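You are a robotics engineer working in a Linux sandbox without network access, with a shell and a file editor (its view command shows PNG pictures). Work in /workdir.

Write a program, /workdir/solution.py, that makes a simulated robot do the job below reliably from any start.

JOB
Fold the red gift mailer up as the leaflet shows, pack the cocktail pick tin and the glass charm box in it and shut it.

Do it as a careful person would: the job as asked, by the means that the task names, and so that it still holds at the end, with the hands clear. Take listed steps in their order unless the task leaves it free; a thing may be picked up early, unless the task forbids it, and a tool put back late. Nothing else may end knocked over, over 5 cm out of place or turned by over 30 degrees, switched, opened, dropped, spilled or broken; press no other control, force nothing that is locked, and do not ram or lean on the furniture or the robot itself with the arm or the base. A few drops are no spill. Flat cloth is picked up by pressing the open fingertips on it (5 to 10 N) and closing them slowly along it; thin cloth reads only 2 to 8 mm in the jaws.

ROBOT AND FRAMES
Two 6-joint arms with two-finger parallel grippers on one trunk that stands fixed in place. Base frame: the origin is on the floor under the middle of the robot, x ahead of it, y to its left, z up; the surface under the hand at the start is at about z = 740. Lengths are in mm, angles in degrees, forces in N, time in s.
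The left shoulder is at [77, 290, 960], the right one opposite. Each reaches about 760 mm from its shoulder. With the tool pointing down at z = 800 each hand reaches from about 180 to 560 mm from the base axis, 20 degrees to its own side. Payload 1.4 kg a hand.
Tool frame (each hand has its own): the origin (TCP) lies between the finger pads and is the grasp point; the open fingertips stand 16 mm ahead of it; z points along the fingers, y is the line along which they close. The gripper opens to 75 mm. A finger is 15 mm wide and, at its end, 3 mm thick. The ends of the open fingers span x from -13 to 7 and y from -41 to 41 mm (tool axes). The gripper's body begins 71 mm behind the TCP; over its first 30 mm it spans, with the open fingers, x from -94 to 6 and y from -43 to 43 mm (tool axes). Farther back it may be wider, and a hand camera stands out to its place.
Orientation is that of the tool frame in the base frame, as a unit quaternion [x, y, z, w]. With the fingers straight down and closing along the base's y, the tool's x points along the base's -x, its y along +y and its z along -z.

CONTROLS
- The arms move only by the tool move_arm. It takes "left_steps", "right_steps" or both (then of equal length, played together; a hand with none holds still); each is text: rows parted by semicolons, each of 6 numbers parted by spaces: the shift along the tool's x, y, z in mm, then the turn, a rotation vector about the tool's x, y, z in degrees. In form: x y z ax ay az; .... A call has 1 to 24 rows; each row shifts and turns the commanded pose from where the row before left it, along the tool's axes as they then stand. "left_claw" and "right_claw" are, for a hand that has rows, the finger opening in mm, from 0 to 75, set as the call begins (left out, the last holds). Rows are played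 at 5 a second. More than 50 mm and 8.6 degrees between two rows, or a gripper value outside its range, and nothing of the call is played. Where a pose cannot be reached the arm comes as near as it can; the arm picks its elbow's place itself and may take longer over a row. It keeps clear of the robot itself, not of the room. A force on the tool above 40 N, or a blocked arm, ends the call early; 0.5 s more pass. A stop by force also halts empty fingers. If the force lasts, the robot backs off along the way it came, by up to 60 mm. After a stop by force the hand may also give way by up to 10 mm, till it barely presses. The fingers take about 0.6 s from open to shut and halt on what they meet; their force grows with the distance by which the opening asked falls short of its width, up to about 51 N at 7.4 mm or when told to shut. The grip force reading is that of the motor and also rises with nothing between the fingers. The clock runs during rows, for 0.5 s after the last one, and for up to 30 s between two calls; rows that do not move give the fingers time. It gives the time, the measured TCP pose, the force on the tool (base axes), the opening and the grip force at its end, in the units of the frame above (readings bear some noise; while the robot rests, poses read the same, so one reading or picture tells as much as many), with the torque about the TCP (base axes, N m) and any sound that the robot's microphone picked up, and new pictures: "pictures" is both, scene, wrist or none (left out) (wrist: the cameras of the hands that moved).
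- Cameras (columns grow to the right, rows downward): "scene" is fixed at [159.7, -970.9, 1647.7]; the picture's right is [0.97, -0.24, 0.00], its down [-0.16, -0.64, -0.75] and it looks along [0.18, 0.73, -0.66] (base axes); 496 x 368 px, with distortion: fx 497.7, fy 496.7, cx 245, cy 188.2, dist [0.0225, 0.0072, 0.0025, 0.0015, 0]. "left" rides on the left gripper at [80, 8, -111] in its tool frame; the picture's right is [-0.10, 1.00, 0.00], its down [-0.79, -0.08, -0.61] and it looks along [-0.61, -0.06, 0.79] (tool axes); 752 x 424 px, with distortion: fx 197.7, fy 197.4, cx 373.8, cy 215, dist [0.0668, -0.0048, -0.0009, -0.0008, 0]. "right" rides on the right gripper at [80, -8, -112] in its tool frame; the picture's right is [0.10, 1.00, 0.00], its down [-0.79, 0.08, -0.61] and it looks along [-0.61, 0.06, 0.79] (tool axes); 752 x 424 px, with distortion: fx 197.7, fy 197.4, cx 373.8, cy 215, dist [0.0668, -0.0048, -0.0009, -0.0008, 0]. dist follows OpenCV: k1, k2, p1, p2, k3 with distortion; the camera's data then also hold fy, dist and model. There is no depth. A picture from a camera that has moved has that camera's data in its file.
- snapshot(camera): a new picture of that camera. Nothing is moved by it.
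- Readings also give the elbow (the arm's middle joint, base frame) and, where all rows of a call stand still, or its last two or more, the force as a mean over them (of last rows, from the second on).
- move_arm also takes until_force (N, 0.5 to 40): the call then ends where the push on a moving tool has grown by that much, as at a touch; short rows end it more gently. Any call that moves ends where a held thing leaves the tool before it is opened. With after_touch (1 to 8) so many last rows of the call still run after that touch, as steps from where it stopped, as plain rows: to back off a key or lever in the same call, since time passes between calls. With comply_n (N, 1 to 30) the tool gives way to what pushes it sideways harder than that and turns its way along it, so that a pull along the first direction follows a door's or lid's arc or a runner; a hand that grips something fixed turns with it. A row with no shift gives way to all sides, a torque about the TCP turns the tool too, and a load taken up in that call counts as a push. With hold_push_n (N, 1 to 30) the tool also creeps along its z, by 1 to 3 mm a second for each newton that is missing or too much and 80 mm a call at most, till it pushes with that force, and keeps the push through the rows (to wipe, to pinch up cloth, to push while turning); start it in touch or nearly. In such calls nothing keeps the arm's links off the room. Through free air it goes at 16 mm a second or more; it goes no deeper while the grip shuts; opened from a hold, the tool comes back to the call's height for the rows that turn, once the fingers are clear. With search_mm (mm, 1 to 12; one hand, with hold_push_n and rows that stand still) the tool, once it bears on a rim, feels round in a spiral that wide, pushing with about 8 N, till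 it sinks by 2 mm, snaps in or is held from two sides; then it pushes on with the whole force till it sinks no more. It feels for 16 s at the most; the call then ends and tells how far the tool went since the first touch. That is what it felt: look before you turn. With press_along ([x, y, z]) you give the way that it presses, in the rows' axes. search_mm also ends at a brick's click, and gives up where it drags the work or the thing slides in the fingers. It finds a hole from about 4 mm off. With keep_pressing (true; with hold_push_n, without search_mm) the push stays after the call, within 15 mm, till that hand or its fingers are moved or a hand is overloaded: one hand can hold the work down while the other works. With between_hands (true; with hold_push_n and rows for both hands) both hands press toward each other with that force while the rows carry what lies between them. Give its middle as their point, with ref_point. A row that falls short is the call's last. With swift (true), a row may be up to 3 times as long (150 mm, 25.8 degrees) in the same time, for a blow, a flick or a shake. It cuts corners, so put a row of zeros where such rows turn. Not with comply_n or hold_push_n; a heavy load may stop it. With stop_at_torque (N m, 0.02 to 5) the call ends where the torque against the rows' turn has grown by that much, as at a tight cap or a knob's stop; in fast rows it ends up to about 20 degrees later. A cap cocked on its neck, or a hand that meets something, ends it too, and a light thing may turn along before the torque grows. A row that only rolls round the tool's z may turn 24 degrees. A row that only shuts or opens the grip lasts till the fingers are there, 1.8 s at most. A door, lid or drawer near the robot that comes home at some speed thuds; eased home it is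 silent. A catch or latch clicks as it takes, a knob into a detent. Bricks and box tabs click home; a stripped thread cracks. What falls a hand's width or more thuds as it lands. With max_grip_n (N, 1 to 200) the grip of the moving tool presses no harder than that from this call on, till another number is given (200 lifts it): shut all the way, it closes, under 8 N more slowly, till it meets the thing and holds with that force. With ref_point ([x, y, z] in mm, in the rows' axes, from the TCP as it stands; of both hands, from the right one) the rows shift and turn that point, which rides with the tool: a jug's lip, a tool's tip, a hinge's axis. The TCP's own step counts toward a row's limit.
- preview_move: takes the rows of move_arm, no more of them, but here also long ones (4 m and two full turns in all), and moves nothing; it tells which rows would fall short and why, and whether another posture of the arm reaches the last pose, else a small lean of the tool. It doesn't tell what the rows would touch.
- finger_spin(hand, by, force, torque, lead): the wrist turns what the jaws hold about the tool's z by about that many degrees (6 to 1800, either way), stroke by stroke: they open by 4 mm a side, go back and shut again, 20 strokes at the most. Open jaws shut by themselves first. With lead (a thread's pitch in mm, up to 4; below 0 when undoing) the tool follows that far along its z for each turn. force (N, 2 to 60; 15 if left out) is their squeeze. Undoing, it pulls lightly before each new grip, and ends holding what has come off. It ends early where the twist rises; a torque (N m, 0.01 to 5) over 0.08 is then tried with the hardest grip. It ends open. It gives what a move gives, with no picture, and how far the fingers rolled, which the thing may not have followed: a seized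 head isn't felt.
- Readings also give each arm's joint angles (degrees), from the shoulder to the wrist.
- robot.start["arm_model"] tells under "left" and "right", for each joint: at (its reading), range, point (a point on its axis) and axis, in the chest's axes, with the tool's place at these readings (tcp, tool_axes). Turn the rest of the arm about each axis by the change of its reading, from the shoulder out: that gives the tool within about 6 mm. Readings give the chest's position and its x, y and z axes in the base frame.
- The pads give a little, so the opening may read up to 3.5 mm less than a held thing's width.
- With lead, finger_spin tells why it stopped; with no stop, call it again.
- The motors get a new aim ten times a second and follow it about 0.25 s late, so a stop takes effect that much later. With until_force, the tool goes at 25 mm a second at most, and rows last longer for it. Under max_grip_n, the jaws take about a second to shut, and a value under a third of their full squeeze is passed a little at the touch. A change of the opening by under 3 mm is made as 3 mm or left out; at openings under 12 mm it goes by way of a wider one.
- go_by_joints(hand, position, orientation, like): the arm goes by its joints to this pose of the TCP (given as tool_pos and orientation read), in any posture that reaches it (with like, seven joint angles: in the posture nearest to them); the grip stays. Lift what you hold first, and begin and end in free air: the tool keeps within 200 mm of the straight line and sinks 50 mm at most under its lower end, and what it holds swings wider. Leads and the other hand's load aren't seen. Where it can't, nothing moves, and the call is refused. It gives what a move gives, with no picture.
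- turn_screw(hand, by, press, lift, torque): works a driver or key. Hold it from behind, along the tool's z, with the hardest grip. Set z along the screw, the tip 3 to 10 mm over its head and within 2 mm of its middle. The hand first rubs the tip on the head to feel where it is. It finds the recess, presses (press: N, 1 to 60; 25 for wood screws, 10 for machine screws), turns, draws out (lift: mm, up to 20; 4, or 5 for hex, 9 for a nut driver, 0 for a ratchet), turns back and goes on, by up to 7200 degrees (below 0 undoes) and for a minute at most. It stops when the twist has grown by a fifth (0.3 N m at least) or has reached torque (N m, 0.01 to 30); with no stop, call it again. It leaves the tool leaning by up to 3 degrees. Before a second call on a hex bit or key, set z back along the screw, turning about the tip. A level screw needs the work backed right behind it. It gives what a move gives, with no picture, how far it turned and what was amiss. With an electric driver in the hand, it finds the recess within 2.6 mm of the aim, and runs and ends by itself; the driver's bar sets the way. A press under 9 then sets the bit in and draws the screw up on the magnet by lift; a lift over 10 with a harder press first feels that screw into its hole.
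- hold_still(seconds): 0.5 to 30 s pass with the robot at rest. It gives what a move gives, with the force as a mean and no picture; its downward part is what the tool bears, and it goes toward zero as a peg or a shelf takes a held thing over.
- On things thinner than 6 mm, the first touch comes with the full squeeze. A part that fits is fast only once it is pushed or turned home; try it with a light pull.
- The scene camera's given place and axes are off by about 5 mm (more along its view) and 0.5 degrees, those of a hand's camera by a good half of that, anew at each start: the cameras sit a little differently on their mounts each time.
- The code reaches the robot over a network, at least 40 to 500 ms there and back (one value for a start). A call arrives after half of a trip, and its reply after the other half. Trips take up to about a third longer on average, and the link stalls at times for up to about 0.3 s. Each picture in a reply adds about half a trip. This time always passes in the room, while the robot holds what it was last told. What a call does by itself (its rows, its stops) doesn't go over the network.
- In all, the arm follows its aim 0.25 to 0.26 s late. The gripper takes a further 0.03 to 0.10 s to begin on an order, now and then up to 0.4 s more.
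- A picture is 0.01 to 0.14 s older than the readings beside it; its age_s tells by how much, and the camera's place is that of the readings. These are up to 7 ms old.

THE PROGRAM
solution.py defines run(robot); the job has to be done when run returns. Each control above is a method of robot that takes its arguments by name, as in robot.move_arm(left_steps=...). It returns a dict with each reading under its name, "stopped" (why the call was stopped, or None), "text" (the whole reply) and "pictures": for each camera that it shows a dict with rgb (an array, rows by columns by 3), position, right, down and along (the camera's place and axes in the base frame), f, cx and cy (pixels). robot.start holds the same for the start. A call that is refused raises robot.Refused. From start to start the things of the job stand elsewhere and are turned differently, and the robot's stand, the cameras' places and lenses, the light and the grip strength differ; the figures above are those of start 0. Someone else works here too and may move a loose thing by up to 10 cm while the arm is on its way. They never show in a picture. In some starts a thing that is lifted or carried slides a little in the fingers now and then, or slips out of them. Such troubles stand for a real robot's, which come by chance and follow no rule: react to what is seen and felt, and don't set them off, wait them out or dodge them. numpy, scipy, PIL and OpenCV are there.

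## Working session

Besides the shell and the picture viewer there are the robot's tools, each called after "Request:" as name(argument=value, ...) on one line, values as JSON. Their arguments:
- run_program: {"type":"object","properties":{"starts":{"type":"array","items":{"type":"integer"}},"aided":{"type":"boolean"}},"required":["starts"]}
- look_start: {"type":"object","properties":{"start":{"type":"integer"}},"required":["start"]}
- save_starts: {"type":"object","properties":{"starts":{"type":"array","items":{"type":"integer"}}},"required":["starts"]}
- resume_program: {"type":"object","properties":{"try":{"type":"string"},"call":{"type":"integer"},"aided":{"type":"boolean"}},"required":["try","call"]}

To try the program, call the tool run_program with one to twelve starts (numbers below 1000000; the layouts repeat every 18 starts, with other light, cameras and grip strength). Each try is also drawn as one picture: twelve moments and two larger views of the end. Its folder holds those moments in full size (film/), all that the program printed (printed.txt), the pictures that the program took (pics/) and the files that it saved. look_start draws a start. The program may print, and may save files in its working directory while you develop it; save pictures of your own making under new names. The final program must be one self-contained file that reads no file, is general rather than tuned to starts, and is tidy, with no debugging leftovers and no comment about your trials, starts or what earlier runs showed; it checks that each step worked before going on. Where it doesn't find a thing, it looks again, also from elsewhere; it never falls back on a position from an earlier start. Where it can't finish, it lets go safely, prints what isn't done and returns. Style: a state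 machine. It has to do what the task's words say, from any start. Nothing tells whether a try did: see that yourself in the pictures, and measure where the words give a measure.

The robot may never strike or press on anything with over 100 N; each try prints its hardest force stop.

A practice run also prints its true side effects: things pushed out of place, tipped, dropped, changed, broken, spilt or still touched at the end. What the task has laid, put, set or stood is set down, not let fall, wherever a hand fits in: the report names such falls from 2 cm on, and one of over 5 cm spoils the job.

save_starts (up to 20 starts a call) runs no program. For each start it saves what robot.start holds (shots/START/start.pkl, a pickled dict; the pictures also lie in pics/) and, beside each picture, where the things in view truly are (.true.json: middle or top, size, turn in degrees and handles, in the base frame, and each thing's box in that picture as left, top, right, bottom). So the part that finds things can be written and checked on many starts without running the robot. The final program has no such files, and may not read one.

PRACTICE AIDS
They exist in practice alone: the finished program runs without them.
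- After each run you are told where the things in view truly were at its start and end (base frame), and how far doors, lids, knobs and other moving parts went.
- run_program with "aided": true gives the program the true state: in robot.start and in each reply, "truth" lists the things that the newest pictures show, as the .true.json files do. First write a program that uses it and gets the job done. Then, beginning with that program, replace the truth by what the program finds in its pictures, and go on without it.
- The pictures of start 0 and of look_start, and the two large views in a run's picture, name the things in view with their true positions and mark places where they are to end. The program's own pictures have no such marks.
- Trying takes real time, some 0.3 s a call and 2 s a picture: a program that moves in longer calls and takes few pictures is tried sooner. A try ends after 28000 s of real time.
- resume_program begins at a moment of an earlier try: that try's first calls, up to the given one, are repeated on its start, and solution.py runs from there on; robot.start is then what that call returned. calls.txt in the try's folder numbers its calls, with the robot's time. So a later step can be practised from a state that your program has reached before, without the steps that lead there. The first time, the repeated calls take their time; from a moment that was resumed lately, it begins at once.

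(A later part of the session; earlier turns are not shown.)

```bash
cd /workdir && cat dry2.py | head -80; cat t36.py; cat ed.py
```

```text
"""Dry run of the new Hands: perfect tracking; prints tight clearances."""
import sys,types,pickle,glob
O={}; exec(open('plan.py').read(),O)
for f in sorted(glob.glob('src/[a-f]_*.py')): exec(compile(open(f).read(),f,'exec'))
exec(compile(open('src/z_dev.py').read(),'z','exec'))
DEV.log=lambda *a:None; DEV.item=lambda *a:None
LAB=np.array(['B']*18+['C']*12+['F']*(2*len(O['FV']))+['W']*7)
INV={v:k for k,v in SH.items()}
def find_item(*a): return True
class Dry(Hands):
    def __init__(s,i=10):
        s.start=pickle.load(open(f'shots/{i}/start.pkl','rb')); Hands.__init__(s,types.SimpleNamespace(start=s.start),Mailer()); s.recs=[]; s.width=None
    def call(s,c,**a):
        for sd,arm in s.arms.items():
            arm.opening=a.get(arm.name+'_claw',arm.opening)
            if arm.opening==0: arm.opening=s.width or 2
        s.reply=dict(stopped=None,text='',pictures={})
    def tip(s,side,finger=0.0):
        o,fr=s.mailer.frame(); p,R,_=s.arms[side].aim; return fr.T@(p+finger*R[:,1]-o)
    def views(s,*a): return {LEFT:None,RIGHT:None}
    def sight(s,side): pass
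    def go(s,ways,claws=None,stride=35,twist=7.5,**kw):
        o,fr=s.mailer.frame(); tr={}
        s.call('x',**{NAME[k]+'_claw':v for k,v in (claws or {}).items()})
        for side,arm in s.arms.items():
            w=ways.get(side,[]); t=tr[side]=[arm.aim]
            for p1,R1,F1 in arm.with_wide_turns_split([(o+fr@(st.at-st.finger*st.axes[:,1]),fr@st.axes,fr@st.force) for st in (w if isinstance(w,list) else [w])]):
                p,R,F=t[-1]; r=rotvec(R.T@R1)
                k=max(1,int(np.ceil(max(norm(p1-p)/stride,norm(r)/twist,norm(F1-F)/2.5)-.05)))
                t+=[(p+(p1-p)*i/k,R@rotation(r*i/k),F+(F1-F)*i/k) for i in range(1,k+1)]
            arm.aim=t[-1]
        f=sys._getframe(1); w=[]
        while f and len(w)<2:
            if f.f_code.co_name not in ('<module>','settle','track','stage','<lambda>'): w.append(f'{f.f_code.co_name}:{f.f_lineno}')
            f=f.f_back
        s.recs.append(('<'.join(w),tr,s.mailer.place.copy(),{k:a.opening for k,a in s.arms.items()}))
    def card(s,**k):
        for a,v in k.items(): s.mailer.angle['base' if a=='base' else INV[a]]=v
    def old(s): return {SH[k]:v for k,v in s.mailer.angle.items() if k in SH}
    def stage(s,fn,head=2,tail=2,end={},label='',quiet=False):
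        s.recs=[]; c0=s.old(); fn(); s.card(**end); c1=s.old(); s.stand_by(); n=len(s.recs); out=[]
        for j,(w,tr,pl,op) in enumerate(s.recs):
            card=c1 if j>=n-1-tail else c0 if j<head else None; bad={}; H={}; m=max(map(len,tr.values())); Q=rotation(pl[2]*Z); o=vec(*pl[:2],740)
            def put(k,v,lim,i):
                if v<lim and v<bad.get(k,(99,))[0]: bad[k]=(v,i)
            for i in range(m):
                for sd in SIDES:
                    if i<len(tr[sd]):
                        p,R,F=tr[sd][i]; h=NAME[sd][0]; H[sd]=x=O['Hand'](NAME[sd],Q.T@(p-o),Q.T@R,op[sd],0,Q.T@F,X=pl[0],Y=pl[1],yaw=pl[2])
                        if len(tr[sd])==1: continue
                        put(h+'J%d'%x.j,x.jm,12,i); put(h+':plate',x.plate,20,i); put(h+':table',x.table,5,i)
                        cw=x.cv@Q.T+o; put(h+':leaf',((575+(cw[:,2]-740)*.6-cw[:,0])*.857-x.rv).min(),15,i)
                        if card is not None:
                            cv,r=x.cv,x.rv
                            for part in 'FBCW':
                                x.cv,x.rv=cv[LAB==part],r[LAB==part]
                                for k,v in x.card(card,skip=20 if part=='F' else 0).items(): put(f'{h}{part}:{k}',v,10 if part!='F' else 3,i)
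                put('apart',O['apart'](H[LEFT],H[RIGHT]),20,i)
            if bad: out.append(f'  {j}/{n-1} {w} '+' '.join(f'{k}={v:.0f}@{i}/{m-1}' for k,(v,i) in bad.items()))
        if out or not quiet: print('##',label or s.recs[0][0]); print('\n'.join(out)) if out else None
exec(open('dry2.py').read())
d=Dry(); m=d.mailer; m.place=vec(400,0,-90); d.card(fw=90,bw=89,lfe=90,lbe=90,rfe=90,rbe=90,low=90,row=90,lwt=90,rwt=90,liw=90,riw=90); d.stand_by()
for pl in [(400,350,90),(455,500,-90),(435,428,-89),(486,500,-88),(495,467,14),(520,560,30),(300,330,10),(400,-350,90),(314,-351,0),(350,-388,-126),(432,-363,69),(250,-420,80),(540,-380,0)]:
    it=Item('t','g',(115,42,18)); it.place=vec(*pl); d.width=42; g=d.grasp_of(it)
    if g[1]: d.stage(lambda:d.park(it),99,0,label=f'park {pl} {g}')
    else: d.stage(lambda:d.stow(it,12,2.5),99,0,label=f'stow {pl} {g}')
d.width=None
for sh in (60,-50,85,50,-40,80,120,160): d.stage(lambda:d.stand_by(sh),99,0,label=f'standby {sh}')
d.card(tf=13); d.stage(d.tuck_wings,1,1,dict(l=50,tf=19,llw=88,rlw=88))
d.stage(d.tuck_flap,1,1,dict(l=90,tf=90))
d.card(l=48,tf=62); d.stage(d.tuck_flap,1,1,dict(l=90,tf=90),label='retry')
d.card(l=68,tf=42); d.stage(d.tuck_flap,1,1,dict(l=90,tf=90),label='retry outside')
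d.card(l=24,tf=62); d.stage(lambda:d.lower_lid(24,True),1,1,dict(l=48),label='lower')
d.card(l=18,tf=56,llw=45,rlw=45); d.stage(d.tuck_wings,1,1,dict(l=50,llw=88,rlw=88),label='wings again')
d.card(l=76,tf=100); d.stage(lambda:d.push_lid_home(76,[(120, -15, 140), (4, -15, 115)]),0,1,dict(l=90,tf=90),label='press')
def sub(p,*pairs):
    s=open(p).read()
    for a,b in zip(pairs[::2],pairs[1::2]):
        assert s.count(a)==1,(p,a,s.count(a)); s=s.replace(a,b)
    open(p,'w').write(s)
def between(p,a,b):
    s=open(p).read(); i=s.index(a); return s[i:s.index(b,i)] if b else s[i:]
A,B,C,D,H,J=['/workdir/src/'+x+'.py' for x in 'a_math b_card c_vision d_rig e_hands f_job'.split()]
```

```bash
cd /workdir && wc -l src/*.py && cat src/f_job.py
```

```text
    93 src/a_math.py
   130 src/b_card.py
   261 src/c_vision.py
   398 src/d_rig.py
   668 src/e_hands.py
   326 src/f_job.py
    88 src/z_dev.py
  1964 total
# ------------------------------------------------------- the state machine

OTHER_VIEWS = (45, -40, 70)


def side_wall(side, outer, rim, inner):
    return {("outer", side): outer, ("rim", side): rim, ("inner", side): inner}


class Job:
    """Each state tests whether its step is done. If so it returns the next state; if not it acts and looks."""

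    def __init__(self, robot):
        self.mailer = Mailer()
        self.angle = self.mailer.angle
        self.hands = Hands(robot, self.mailer)
        self.items = [Item("cocktail pick tin", "green", (115, 42, 18)), Item("glass charm box", "blue", (85, 52, 20))]
        self.packed, self.locked, self.pressed_home = [], [], False
        self.tries = collections.Counter()
        self.outcomes = [{}]

    def run(self):
        state = self.find_blank
        state = DEV.begin(self, state)  #D
        try:
            while state:
                DEV.enter(self, state)  #D
                try:
                    state = state()
                except Trouble as trouble:
                    print(f"{state.__name__}: {trouble}")
                    self.recover()
        except Failure as failure:
            print(f"Not done: {failure} (state {state.__name__}; the steps after it are not done either).")
            self.clear_hands()
        else:
            print("The mailer is folded, packed and shut.")

    def attempt(self, what, most, *outcomes):
        """Counts a try, and notes the sets of angles that it may leave, the likeliest first."""
        self.tries[what] += 1
        if self.tries[what] > most:
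            raise Failure(f"could not {what}")
        self.outcomes = [*outcomes, {}]

    def clear_hands(self):
        for _ in range(3):
            try:
                return self.hands.withdraw()
            except Trouble as trouble:
                print(f"withdrawing: {trouble}")

    def recover(self):
        outcomes = self.outcomes[:-1]
        while True:
            self.attempt("get on after repeated troubles", 12)
            self.outcomes += outcomes
            self.clear_hands()
            try:
                return self.look()
            except Trouble as trouble:
                print(f"looking: {trouble}")

    # ---- seeing

    def look(self):
        """Finds the mailer's place and folds anew, from other places if need be, and the loose items."""
        self.angle["base"] = 0.0
        for shift in (0, *OTHER_VIEWS):
            self.hands.stand_by(shift)
            views = list(self.hands.views().values())
            DEV.before(self)  #D
            seen = find_mailer(self.mailer, views, self.outcomes) > 0.6
            seen = DEV.after(self, seen)  #D
            if seen:
                break
        else:
            raise Failure("the mailer is not to be seen")
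        self.outcomes = [{}]
        for item in self.loose_items():
            item.seen = find_item(item, views, 130) or find_item(item, views, 600)

    def glance(self, creases=()):
        """Corrects the belief by the pictures of the last move, with the hands still at work."""
        DEV.before(self)  #D
        refine(self.mailer, list(self.hands.views((3, 1.5)).values()), creases, (10, 6, 4, 3), 5)
        DEV.after(self, True)  #D

    def locate(self, item):
        """Makes sure that an item is in view, looking from other places if it is not."""
        for shift in OTHER_VIEWS:
            if not item.seen:
                self.hands.stand_by(shift)
                item.seen = find_item(item, list(self.hands.views().values()), 600)
        if not item.seen:
            raise Failure(f"the {item.name} is not to be seen")

    # ---- making room

    def loose_items(self):
        return [item for item in self.items if item not in self.packed]

    def move_aside(self, item):
        self.attempt(f"move the {item.name} aside", 6)
        self.hands.park(item)
        self.look()

    def make_ready(self, x, slack):
        """Clears the work place and brings the mailer to it, square and x from the robot. Tells if it acted."""
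        for item in self.loose_items():
            if item.seen and abs(item.top()[:, 1]).min() < 270:
                self.move_aside(item)
                return True
        goal = vec(x, 0, -90)
        if (abs(self.mailer.place - goal) < slack).all():
            return False
        self.attempt("bring the mailer to its place", 14)
        if max(self.angle["outer", side] for side in SIDES) > 10:
            self.hands.tow(goal)
        else:
            self.hands.drag(goal)
        self.look()
        return True

    # ---- the states, in the leaflet's order

    def find_blank(self):
        """Finds the blank in the scene picture and takes it as the mark for all three cameras."""
        self.attempt("find the blank", 4)
        if self.tries["find the blank"] > 1:
            self.hands.stand_by(OTHER_VIEWS[self.tries["find the blank"] - 2])
        views = self.hands.views()
        search(self.mailer, list(views.values()), "red", 300, range(-180, 180, 8), 6, 300)
        scene = views["scene"]
        scene.doubt = np.repeat((6, 0.5), 3)
        if refine(self.mailer, [scene], reaches=(10, 6, 4, 3), place_doubt=50)[0] < 0.7:
            return self.find_blank
        self.hands.scene = scene.axes, scene.eye
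        self.hands.sight_both()
        self.hands.stand_by()
        if self.hands.blank_unmoved():
            self.hands.sight_both()
        self.hands.calibrate()
        self.look()
        for item in self.items:
            self.locate(item)
        return self.calibrate

    def calibrate(self):
        if self.make_ready(278, (10, 20, 5)):
            return self.calibrate
        self.attempt("calibrate the arms", 3)
        earlier = list(self.hands.sightings)
        for side in SIDES:
            self.hands.tour(side)
        self.hands.stand_by()
        if not self.hands.blank_unmoved():
            self.hands.sightings = earlier
            self.look()
            return self.calibrate
        self.hands.sight_both()
        self.hands.calibrate()
        self.look()
        return self.lift_back_wall

    def lift_back_wall(self):
        if self.angle["back"] > 15:
            return self.crease_back_wall
        if not self.make_ready(278, (14, 25, 6)):
            self.attempt("lift the back wall", 6, {"back": 30})
            self.hands.flick_up_lid()
            self.look()
        return self.lift_back_wall

    def crease_back_wall(self):
        tries = self.tries["stand the back wall up"]
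        if self.angle["back"] > (86, 86, 83, 75)[tries]:
            return self.lift_front_wall
        if not self.make_ready(350, (14, 25, 6)):
            self.attempt("stand the back wall up", 3, {"back": 85}, {"back": 60})
            self.hands.crease_back_wall(147 + 3 * tries)
            self.look()
        return self.crease_back_wall

    def lift_front_wall(self):
        if self.angle["front"] > 28:
            return self.crease_front_wall
        if not self.make_ready(392, (16, 25, 6)):
            self.attempt("lift the front wall", 4, {"front": 45, "back": 68}, {"back": 68})
            self.hands.rock_back()
            self.angle.update(base=25, back=70)
            self.glance(["base", "back"])
            self.hands.raise_front_wall()
            self.look()
        return self.lift_front_wall

    def crease_front_wall(self):
        if self.angle["front"] > 75:
            return self.fold_ears
        if not self.make_ready(395, (25, 35, 9)):
            self.attempt("stand the front wall up", 3, {"front": 85})
            self.hands.crease_front_wall()
            self.look()
        return self.crease_front_wall

    def fold_ears(self):
        flat = [(ear, side) for ear in ("back ear", "front ear") for side in (RIGHT, LEFT)
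                if self.angle[ear, side] < 60]
        if not flat:
            return self.lift_outer_walls
        if not self.make_ready(395, (25, 35, 9)):
            ear, side = flat[0]
            self.attempt(f"fold the {NAME[side]} {ear} in", 3, {flat[0]: 88})
            if ear == "back ear":
                self.hands.fold_back_ear(side)
            else:
                self.hands.fold_front_ear(side)
            self.look()
        return self.fold_ears

    def lift_outer_walls(self):
        flat = [side for side in (RIGHT, LEFT) if self.angle["outer", side] < 13]
        if not flat:
            return self.lock_side_walls
        if not self.make_ready(400, (28, 40, 10)):
            side = flat[0]
            self.attempt(f"lift the {NAME[side]} outer wall", 4, {("outer", side): 22})
            self.hands.reach_under_side(side)
            self.hands.crease_outer_wall(side)
            self.look()
        return self.lift_outer_walls

    def lock_side_walls(self):
        loose = [side for side in (RIGHT, LEFT) if side not in self.locked]
        if not loose:
            return self.pack
        side = loose[0]
        presses = f"lock the {NAME[side]} inner wall"
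        if self.angle["outer", side] > 78 and self.hands.clicks + self.tries[presses] >= 2:
            self.locked.append(side)
            self.hands.clicks = 0
            return self.lock_side_walls
        if self.angle["outer", side] < 13:
            return self.lift_outer_walls
        if self.make_ready(400, (28, 40, 10)):
            return self.lock_side_walls
        outcomes = ({**side_wall(side, 90, 80, 99), "back": 87, "front": 90},
                    side_wall(side, 50, 38, 66), side_wall(side, 45, 5, 5))
        if self.angle["outer", side] <= 78:
            self.attempt(f"roll the {NAME[side]} inner wall in", 4, *outcomes)
            self.hands.clicks = self.tries[presses] = 0
            self.hands.hold_by_front_wall(-side, self.hands.pinch_front_wall(-side))
            self.hands.push_back_wall(side, (108, 86, 104) if self.locked else (56, 70, 82, 93, 78))
            self.hands.take_pictures()
            self.angle.update(back=86, front=90)
            self.glance(["back"])
            if self.angle["rim", side] + self.angle["inner", side] > 50:
                self.hands.roll_curled_wall(side)
            else:
                self.hands.roll_inner_wall(side)
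            self.hands.seat_inner_wall(side)
            self.hands.release_front_wall(-side)
        else:
            self.attempt(presses, 2, *outcomes)
            self.hands.press_rim(side)
        self.look()
        return self.lock_side_walls

    def pack(self):
        if not self.loose_items():
            return self.tuck_wings
        item, floor = self.loose_items()[0], THICK + sum(other.size[2] for other in self.packed)
        if share_in_box(item, floor, self.mailer, self.hands.views().values()) > 0.55:
            self.packed.append(item)
            return self.pack
        self.locate(item)
        if self.hands.grasp_of(item)[1] and self.tries[f"move the {item.name} aside"] < 4:
            self.move_aside(item)
        elif not self.make_ready(400, (28, 40, 10)):
            self.attempt(f"pack the {item.name}", 5)
            self.hands.stow(item, 12 - 4 * len(self.packed), floor)
            self.look()
        return self.pack

    def wings_tucked(self):
        return self.angle["lid"] > 20 and min(self.angle["wing", side] for side in SIDES) > 70

    def tuck_wings(self):
        if self.wings_tucked():
            return self.shut_lid
        if self.make_ready(400, (28, 40, 10)):
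            return self.tuck_wings
        if self.angle["flap"] < 7:
            self.attempt("bend the tuck flap", 3, {"flap": 14})
            self.hands.crack_flap()
        else:
            self.attempt("tuck the wings in", 4, {"lid": 49, "flap": 20, ("wing", LEFT): 88, ("wing", RIGHT): 88},
                         {"lid": 10, ("wing", LEFT): 43, ("wing", RIGHT): 43})
            self.hands.tuck_wings()
        self.look()
        return self.tuck_wings

    def shut_lid(self):
        shut = {"lid": 91, "flap": 88}
        if self.angle["lid"] > 79 and self.pressed_home:
            return None
        if not self.wings_tucked():
            return self.tuck_wings
        self.pressed_home = False
        sprung = {"lid": 22, "flap": 60, ("wing", LEFT): 45, ("wing", RIGHT): 45}
        if self.angle["lid"] > 70 and self.angle["flap"] > 80:
            self.attempt("press the lid home", 3, shut)
            self.pressed_home = self.hands.push_lid_home(self.angle["lid"], [(120, -15, 140), (4, -15, 115)])
        elif self.angle["lid"] < 43:
            self.attempt("lower the lid", 3, {"lid": 48}, sprung)
            self.hands.lower_lid(self.angle["lid"], approach=True)
        else:
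            self.attempt("shut the lid", 5, shut, {"lid": 69, "flap": 42}, {"lid": 48, "flap": 60},
                         {"lid": 74, "flap": 102}, {"lid": 28, "flap": 62}, sprung)
            self.pressed_home = self.hands.tuck_flap()
        self.look()
        return self.shut_lid


def run(robot):
    Job(robot).run()
```

```bash
cd /workdir && cat src/d_rig.py
```

```text
# ---------------------------------------------------------------- the arms

JOINTS = [0, 1, 3, 4, 5, 6]
FINGERTIP = vec(0, 0, 16)
SERVO_GAIN = vec(80, 80, 80, 10, 10, 10)            # N m per radian
LINK_FLEX = vec(0.05, 0.03, 0.08, 0.55, 0.3, 0.3)   # degrees per N m that the readings miss
FRICTION_LAG = vec(0.4, 0.8, 0.6, 0.45, 0.45, 0.35)  # degrees


def solid(points):
    """A convex solid, as points along the lines between its corners."""
    return np.array([a + (b - a) * t for a, b in itertools.combinations(np.array(points, float), 2)
                     for t in (0, 0.25, 0.5, 0.75, 1)])


def block(xs, ys, zs):
    return solid(list(itertools.product(xs, ys, zs)))


FINGER = solid([(x, y, 19) for x in (-10, 10) for y in (-3, 6)]
               + [(x, y, -58) for x in (-100, 10) for y in (-3, 32)])
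PALM = block((-100, 12), (-75, 75), (-56, -100))
WRIST = block((-85, -5), (-40, 40), (-100, -210))
CAMERA = block((0, 115), (-32, 32), (-92, -148))
JOINT = block((-45, 45), (-45, 45), (-45, 45))
TRUNK = block((-100, 166), (-430, 430), (790, 878))


class Step:
    """A waypoint in the mailer's frame: a fingertip's place, the tool's axes and the force it is to exert.

    finger is the offset of that fingertip along the tool's y.
    """

    def __init__(self, at, axes, force=NO_FORCE, finger=0.0):
        self.at, self.axes, self.finger = np.array(at, float), axes, finger
        self.force = np.array(force, float)


class Arm:
    """An arm's kinematics, its calibration, and the soft joints' give and lag."""

    def __init__(self, side, start):
        self.side, self.name = side, NAME[side]
        model, chest = start["arm_model"][self.name], np.array(start["chest position"])
        self.zero, self.range = np.array(model["at"])[JOINTS], np.array(model["range"])[JOINTS]
        self.points = np.array(model["point"])[JOINTS] + chest
        self.axes = np.array([unit(axis) for axis in np.array(model["axis"])[JOINTS]])
        self.tcp = np.array(model["tcp"]) + chest
        self.tool_axes = Rotation.from_matrix(np.array(model["tool_axes"]).T).as_matrix()
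        self.calibration = np.zeros(12)   # joint offsets, then the camera's shift and turn on its mount
        self.lag, self.trim, self.torque = np.zeros(6), np.zeros(6), np.zeros(6)
        self.nudge = np.zeros(3)
        self.read(start)
        self.command = self.pose
        self.restart()

    def read(self, reply):
        self.pose = (np.array(reply[self.name + "_tool_pos"], float),
                     Rotation.from_quat(reply[self.name + "_orientation"]).as_matrix())
        self.joints = self.inverse(*self.pose, np.array(reply[self.name + "_joint angles"])[JOINTS])
        self.opening = reply[self.name + "_opening"]

    def restart(self):
        """Gives up the last waypoint for the present pose."""
        self.aimed_joints, self.torque, self.nudge = self.joints, np.zeros(6), np.zeros(3)
        place, axes = self.true_pose()
        self.aim = place + axes @ FINGERTIP, axes, NO_FORCE

    def chain(self, joints):
        """The TCP, the tool's axes, and each joint's point and axis."""
        turn, shift, points, axes = np.eye(3), np.zeros(3), [], []
        for point, axis, angle in zip(self.points, self.axes, joints - self.zero):
            points.append(turn @ point + shift)
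            axes.append(turn @ axis)
            joint = rotation(axis * angle)
            shift, turn = shift + turn @ (point - joint @ point), turn @ joint
        return turn @ self.tcp + shift, turn @ self.tool_axes, np.array(points), np.array(axes)

    def inverse(self, place, tool_axes, joints):
        joints = np.array(joints, float)
        for _ in range(30):
            now, now_axes, points, axes = self.chain(joints)
            error = np.r_[place - now, 3 * rotvec(tool_axes @ now_axes.T)]
            if error @ error < 1e-4:
                break
            jacobian = np.vstack([np.radians(np.cross(axes, now - points)).T, 3 * axes.T])
            step = np.linalg.solve(jacobian.T @ jacobian + 1e-3 * np.eye(6), jacobian.T @ error)
            joints += step * min(1, 25 / abs(step).max())
        return joints

    def sag(self, joints):
        """How far the links bend under their own weight, as joint angles."""
        _, tool_axes, p, axes = self.chain(joints)
        masses = vec(0, 1.2, 1.0, 0.45, 0.4, 0.7)[:, None]
        centres = np.array([p[0], (p[1] + p[2]) / 2, (p[2] + p[3]) / 2, p[4], p[5], p[5] + 40 * tool_axes[:, 2]])
        moments = np.array([(masses[i:] * (centres[i:] - p[i])).sum(0) for i in range(6)])
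        return 9.81e-3 * np.cross(moments, axes)[:, 2] * LINK_FLEX * (0, 1, 1, 1, 1, 0)

    def true_pose(self):
        return self.chain(self.joints + self.calibration[:6] + self.sag(self.joints) - self.torque * LINK_FLEX)[:2]

    def levers(self, joints):
        """Joint torque (N m) for each newton at the fingertips."""
        place, tool_axes, points, axes = self.chain(joints)
        return np.cross(axes, place + tool_axes @ FINGERTIP - points) / 1000

    def posture(self, tip, axes):
        """The joints for a pose, with the wrist's roll taken within its range."""
        joints = self.inverse(tip - axes @ FINGERTIP, axes, self.zero)
        joints[5] = (joints[5] + 180) % 360 - 180
        return joints

    def margin(self, tip, axes):
        """How far the joints stay from their stops (degrees) with the fingertips at tip; negative out of reach."""
        joints = self.posture(tip, axes)
        place, reached = self.chain(joints)[:2]
        miss = norm(place + reached @ FINGERTIP - tip)
        return -miss if miss > 1 else min((joints - self.range[:, 0]).min(), (self.range[:, 1] - joints).min())

    def joints_for(self, tip, axes, near):
        """The joint readings at which the fingertips truly lie at tip."""
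        true = self.inverse(tip - axes @ FINGERTIP, axes, near + self.calibration[:6])
        return true - self.calibration[:6] - self.sag(true)

    def plan(self, goals, stride, twist):
        """Rows that carry the fingertips through the goals, leading them so far as to exert each goal's force."""
        tip, axes, force = self.aim
        joints, rows, command = self.joints_for(tip, axes, self.joints), [], self.command
        for goal_tip, goal_axes, goal_force in self.with_wide_turns_split(goals):
            turn = rotvec(axes.T @ goal_axes)
            count = max(norm(goal_tip - tip) / stride, norm(turn) / twist, norm(goal_force - force) / 2.5)
            for t in np.linspace(0, 1, max(1, int(np.ceil(count - 0.05))) + 1)[1:]:
                before = joints
                joints = self.joints_for(tip + (goal_tip - tip) * t, axes @ rotation(turn * t), joints)
                self.lag = np.clip(self.lag + 2 * (joints - before), -FRICTION_LAG, FRICTION_LAG)
                self.torque = self.bearable(joints, self.levers(joints) @ (force + (goal_force - force) * t))
                lead = np.degrees(self.torque / SERVO_GAIN) + self.torque * LINK_FLEX + self.lag + self.trim
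                last, command = command, self.chain(np.clip(joints + lead, *(self.range + (2, -2)).T))[:2]
                rows += rows_between(last, command)
            tip, axes, force = goal_tip, goal_axes, goal_force
        self.aim, self.aimed_joints = (tip, axes, force), joints
        return rows

    def with_wide_turns_split(self, goals):
        """Puts a goal halfway into each wide turn, so that the wrist rolls the way round that its range allows."""
        for last, goal in zip([self.aim, *goals], goals):
            if norm(rotvec(last[1].T @ goal[1])) > 100:
                halfway = self.chain((self.posture(*last[:2]) + self.posture(*goal[:2])) / 2)[1]
                yield (last[0] + goal[0]) / 2, halfway, goal[2]
            yield goal

    def follow(self, rows):
        """Keeps track of the commanded pose through rows that were played."""
        for row in rows:
            place, axes = self.command
            self.command = place + axes @ row[:3], axes @ rotation(row[3:])

    def reaches_aim(self):
        """Tells whether the last waypoint lies within the joints' ranges, or all but."""
        joints = np.clip(self.aimed_joints + self.calibration[:6], *self.range.T)
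        place, axes = self.chain(joints)[:2]
        return norm(place + axes @ FINGERTIP - self.aim[0]) < 30

    def bearable(self, joints, torque):
        """Scales torque down so that the command stays within the lead that the controller allows."""
        place, axes = self.chain(joints)[:2]
        led, led_axes = self.chain(joints + np.degrees(torque / SERVO_GAIN))[:2]
        return torque / max(1, norm(led - place) / 118, norm(rotvec(axes.T @ led_axes)) / 22.5)

    def mount(self, picture):
        """The hand camera's given axes and place in the tool's frame."""
        (place, axes), (camera, eye) = self.pose, given_camera(picture)
        return axes.T @ camera, axes.T @ (eye - place)

    def camera(self, mount, joints, calibration):
        place, axes = self.chain(joints + calibration[:6] + self.sag(joints))[:2]
        return axes @ rotation(calibration[9:]) @ mount[0], place + axes @ (mount[1] + calibration[6:9])

    def solids(self, own_camera):
        place, axes = self.true_pose()
        finger = FINGER + self.opening / 2 * V
        parts = [finger, finger * (1, -1, 1), PALM, WRIST] + ([] if own_camera else [CAMERA])
        points = self.chain(self.joints)[2]
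        links = [] if own_camera else [np.vstack([JOINT + a, JOINT + b]) for a, b in zip(points[1:], points[2:])]
        return [part @ axes.T + place for part in parts] + links


def rows_between(pose, goal):
    (place, axes), turn = pose, rotvec(pose[1].T @ goal[1])
    count = max(1, int(np.ceil(max(norm(goal[0] - place) / 49, norm(turn) / 8.5))))
    return [np.r_[(axes @ rotation(turn * i / count)).T @ (goal[0] - place), turn] / count for i in range(count)]


def given_camera(picture):
    return np.column_stack([picture["right"], picture["down"], picture["along"]]), np.array(picture["position"], float)


class Rig:
    """Moves the fingertips in the mailer's frame and takes calibrated pictures."""

    def __init__(self, robot, mailer):
        self.robot, self.mailer, self.reply = robot, mailer, robot.start
        self.arms = {side: Arm(side, robot.start) for side in SIDES}
        self.scene = given_camera(robot.start["pictures"]["scene"])
        self.sightings, self.clicks, self.load = [], 0, None

    def call(self, control, **arguments):
        try:
            self.reply = getattr(self.robot, control)(**arguments)
        except self.robot.Refused as refusal:
            self.restart(SIDES)
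            raise Trouble(f"a move was refused: {refusal}") from refusal
        for arm in self.arms.values():
            arm.read(self.reply)
        self.clicks += sum(line.count("click") for line in self.reply["text"].split("\n") if line.startswith("heard"))
        DEV.called(self, control, arguments)  #D

    def restart(self, sides):
        for side in sides:
            self.arms[side].restart()

    def tip(self, side, finger=0.0):
        (origin, frame), (place, axes) = self.mailer.frame(), self.arms[side].true_pose()
        return frame.T @ (place + axes @ (FINGERTIP + finger * V) - origin)

    def axes(self, side):
        """The aimed axes of a tool."""
        return self.mailer.frame()[1].T @ self.arms[side].aim[1]

    def aimed(self, side):
        """The waypoint that a hand was last sent to."""
        (origin, frame), (tip, axes, force) = self.mailer.frame(), self.arms[side].aim
        return Step(frame.T @ (tip - origin), frame.T @ axes, frame.T @ force)

    def fixed(self, x, y, height, axes, force=NO_FORCE):
        """A waypoint that is given in the base frame, with its height over the table."""
        origin, frame = self.mailer.frame()
        return Step(frame.T @ (vec(x, y, TABLE + height) - origin), frame.T @ axes, force)

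    def go(self, ways, claws=None, stride=35, twist=7.5, rest=0, grip=None, pictures=None, retries=2, exact=True):
        """Plays a waypoint, or a list of them, for each hand in ways; claws are finger openings by hand.

        Unless exact, a pose out of reach is let pass.
        """
        origin, frame = self.mailer.frame()
        ways = {side: way if isinstance(way, list) else [way] for side, way in ways.items()}
        rows = {side: self.arms[side].plan(
            [(origin + frame @ (step.at - step.finger * step.axes[:, 1]), frame @ step.axes, frame @ step.force)
             for step in way], stride, twist) for side, way in ways.items()}
        if exact and not all(self.arms[side].reaches_aim() for side in rows):
            self.restart(rows)
            raise Trouble("a pose is out of reach")
        count = max(map(len, rows.values())) + rest
        for first in range(0, count, 24):
            last = min(count, first + 24)
            hitch = self.play({side: (own + [np.zeros(6)] * count)[first:last] for side, own in rows.items()},
                              claws or {}, grip, pictures if last == count else None)
            if hitch:
                ends = {side: self.aimed(side) for side in SIDES}
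                self.restart(SIDES)
                if retries and "left the tool" in hitch:
                    return self.go(ends, claws, stride, twist, rest, grip, pictures, retries - 1, exact)
                if exact or self.reply["stopped"]:
                    raise Trouble(hitch)
                return

    def play(self, rows, claws, grip=None, pictures=None):
        """Makes one move and keeps track of the commanded poses. Tells why the move ended early, if it did."""
        arguments = {NAME[side] + "_claw": float(opening) for side, opening in claws.items()}
        for side, own in rows.items():
            arguments[NAME[side] + "_steps"] = ";".join(" ".join(f"{x:.3f}" for x in row) for row in own)
        arguments.update({key: value for key, value in (("max_grip_n", grip), ("pictures", pictures)) if value})
        self.call("move_arm", **arguments)
        if self.reply["stopped"]:
            for arm in self.arms.values():
                arm.command = arm.pose
            return self.reply["stopped"]
        short = re.search(r"(left|right) hand out of reach.*?row (\d+).*?short by ([\d.]+) mm", self.reply["text"])
        for side, own in rows.items():
            own = own[:int(short[2])] if short else own
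            if short and short[1] == NAME[side]:
                own[-1] = own[-1] * max(0.0, 1 - float(short[3]) / (norm(own[-1][:3]) + 1e-6))
            self.arms[side].follow(own)
        return short and "a pose was out of reach"

    def claw(self, sides, opening, grip=200, rows=3):
        """Sets the fingers while the hands keep still."""
        self.play({side: [np.zeros(6)] * rows for side in sides}, dict.fromkeys(sides, opening), grip)
        if self.reply["stopped"]:
            ends = {side: self.aimed(side) for side in SIDES}
            self.restart(SIDES)
            self.go(ends, dict.fromkeys(sides, opening), rest=rows)

    def settle(self, ways, within=1.5, **options):
        """Goes as go does, then trims away what the soft joints fell short by."""
        self.go(ways, **options)
        ends = {side: way[-1] if isinstance(way, list) else way for side, way in ways.items()}
        off = [side for side, end in ends.items() if norm(end.at - self.tip(side, end.finger)) > within]
        for side in off:
            arm = self.arms[side]
            arm.trim = np.clip(arm.trim + 0.8 * (arm.aimed_joints - arm.joints), -2.5, 2.5)
        if off:
            self.go({side: ends[side] for side in off})

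    def track(self, steps, limit=4, gain=0.6, level=False, **options):
        """Goes to one waypoint a hand, and builds up a small extra force against the error that is left."""
        self.go({side: Step(step.at, step.axes, step.force + self.arms[side].nudge, step.finger)
                 for side, step in steps.items()}, **options)
        keep = vec(1, 1, not level)
        for side, step in steps.items():
            error = keep * (step.at - self.tip(side, step.finger))
            nudge = self.arms[side].nudge + gain * keep * (self.stiffness(side) @ error)
            self.arms[side].nudge = nudge / max(1, norm(nudge) / limit)

    def stiffness(self, side):
        frame, levers = self.mailer.frame()[1], self.arms[side].levers(self.arms[side].joints)
        return frame.T @ np.linalg.inv(levers.T @ (levers / SERVO_GAIN[:, None])) @ frame / 1000

    def relax(self, *sides):
        for side in sides:
            self.arms[side].nudge = np.zeros(3)

    def lift(self, sides, height):
        """Takes the force off the hands and raises them."""
        self.relax(*sides)
        self.go({side: [Step(self.tip(side) + rise * Z, self.axes(side)) for rise in (0, height)] for side in sides})

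    def wait(self, seconds):
        self.call("hold_still", seconds=seconds)

    def take_pictures(self):
        self.play(both([np.zeros(6)]), {}, pictures="both")

    def views(self, doubt=(1.5, 0.4)):
        """The pictures of the last move, by camera, with the hand cameras where the calibration puts them."""
        views = {}
        for name, picture in self.reply["pictures"].items():
            solids = [TRUNK] + [part for arm in self.arms.values() for part in arm.solids(arm.name == name)]
            if name == "scene":
                views[name] = View(picture, *self.scene, (0.5, 0.03), solids)
            for side, arm in self.arms.items():
                if arm.name == name:
                    camera = arm.camera(arm.mount(picture), arm.joints, arm.calibration)
                    views[side] = View(picture, *camera, doubt, solids)
        return views

    def sight(self, side):
        """Fits the last picture of a hand camera to the flat blank and keeps it for the calibration."""
        view, arm = self.views((15, 4))[side], self.arms[side]
        share, info = refine(self.mailer, [view], reaches=(32, 22, 14, 8, 4, 3), place_doubt=1e-3)
        DEV.sighted(self, side, view, share)  #D
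        if share > 0.7:
            spread = np.linalg.inv(info)[3:9, 3:9] + np.diag(vec(0.8, 0.8, 0.8, 0.2, 0.2, 0.2) ** 2)
            self.sightings.append((side, arm.mount(self.reply["pictures"][arm.name]), arm.joints,
                                   view.axes, view.eye, np.linalg.inv(np.linalg.cholesky(spread))))

    def sight_both(self):
        for side in SIDES:
            self.sight(side)

    def blank_unmoved(self):
        """Tells from the last scene picture whether the blank still lies where it is believed to."""
        believed = self.mailer.place
        share = refine(self.mailer, [self.views()["scene"]], reaches=(6, 4, 3))[0]
        moved, self.mailer.place = abs(self.mailer.place - believed), believed
        return share > 0.6 and (moved < (4, 4, 1.2)).all()

    def calibrate(self):
        """Solves for both arms' calibrations and for the shift and turn by which the scene camera is off."""
        pivot = vec(350, 0, TABLE)
        doubt = np.r_[np.tile([1.5, 1.5, 1.5, 2.5, 2, 2.5, 1.5, 1.5, 2, 0.3, 0.3, 0.3], 2), 8, 8, 0.7]

        def corrected(axes, eye, x):
            turn = rotation(x[26] * Z)
            return turn @ axes, pivot + turn @ (eye - pivot) + vec(*x[24:26], 0)

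        def errors(x):
            parts = [x / doubt]
            for side, mount, joints, axes, eye, weight in self.sightings:
                axes, eye = corrected(axes, eye, x)
                own_axes, own_eye = self.arms[side].camera(mount, joints, x[:12] if side == LEFT else x[12:24])
                error = weight @ np.r_[own_eye - eye, rotvec(own_axes @ axes.T)]
                parts.append(error / (1 + error @ error / 50) ** 0.25)
            return np.concatenate(parts)

        x = np.r_[self.arms[LEFT].calibration, self.arms[RIGHT].calibration, 0, 0, 0]
        for _ in range(5):
            error = errors(x)
            jacobian = np.stack([(errors(x + 0.02 * e) - error) / 0.02 for e in np.eye(27)], 1)
            x -= np.linalg.lstsq(jacobian, error, rcond=None)[0]
        DEV.log("calibration", x[:12], x[12:24], x[24:], np.linalg.norm(errors(x)[27:].reshape(-1, 6), axis=1))  #D
        self.arms[LEFT].calibration, self.arms[RIGHT].calibration = x[:12], x[12:24]
        self.scene = corrected(*self.scene, x)
        self.sightings = [(*old[:3], *corrected(*old[3:5], x), old[5]) for old in self.sightings]
        self.mailer.place = np.r_[corrected(np.eye(3), self.mailer.frame()[0], x)[1][:2], self.mailer.place[2] + x[26]]
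```

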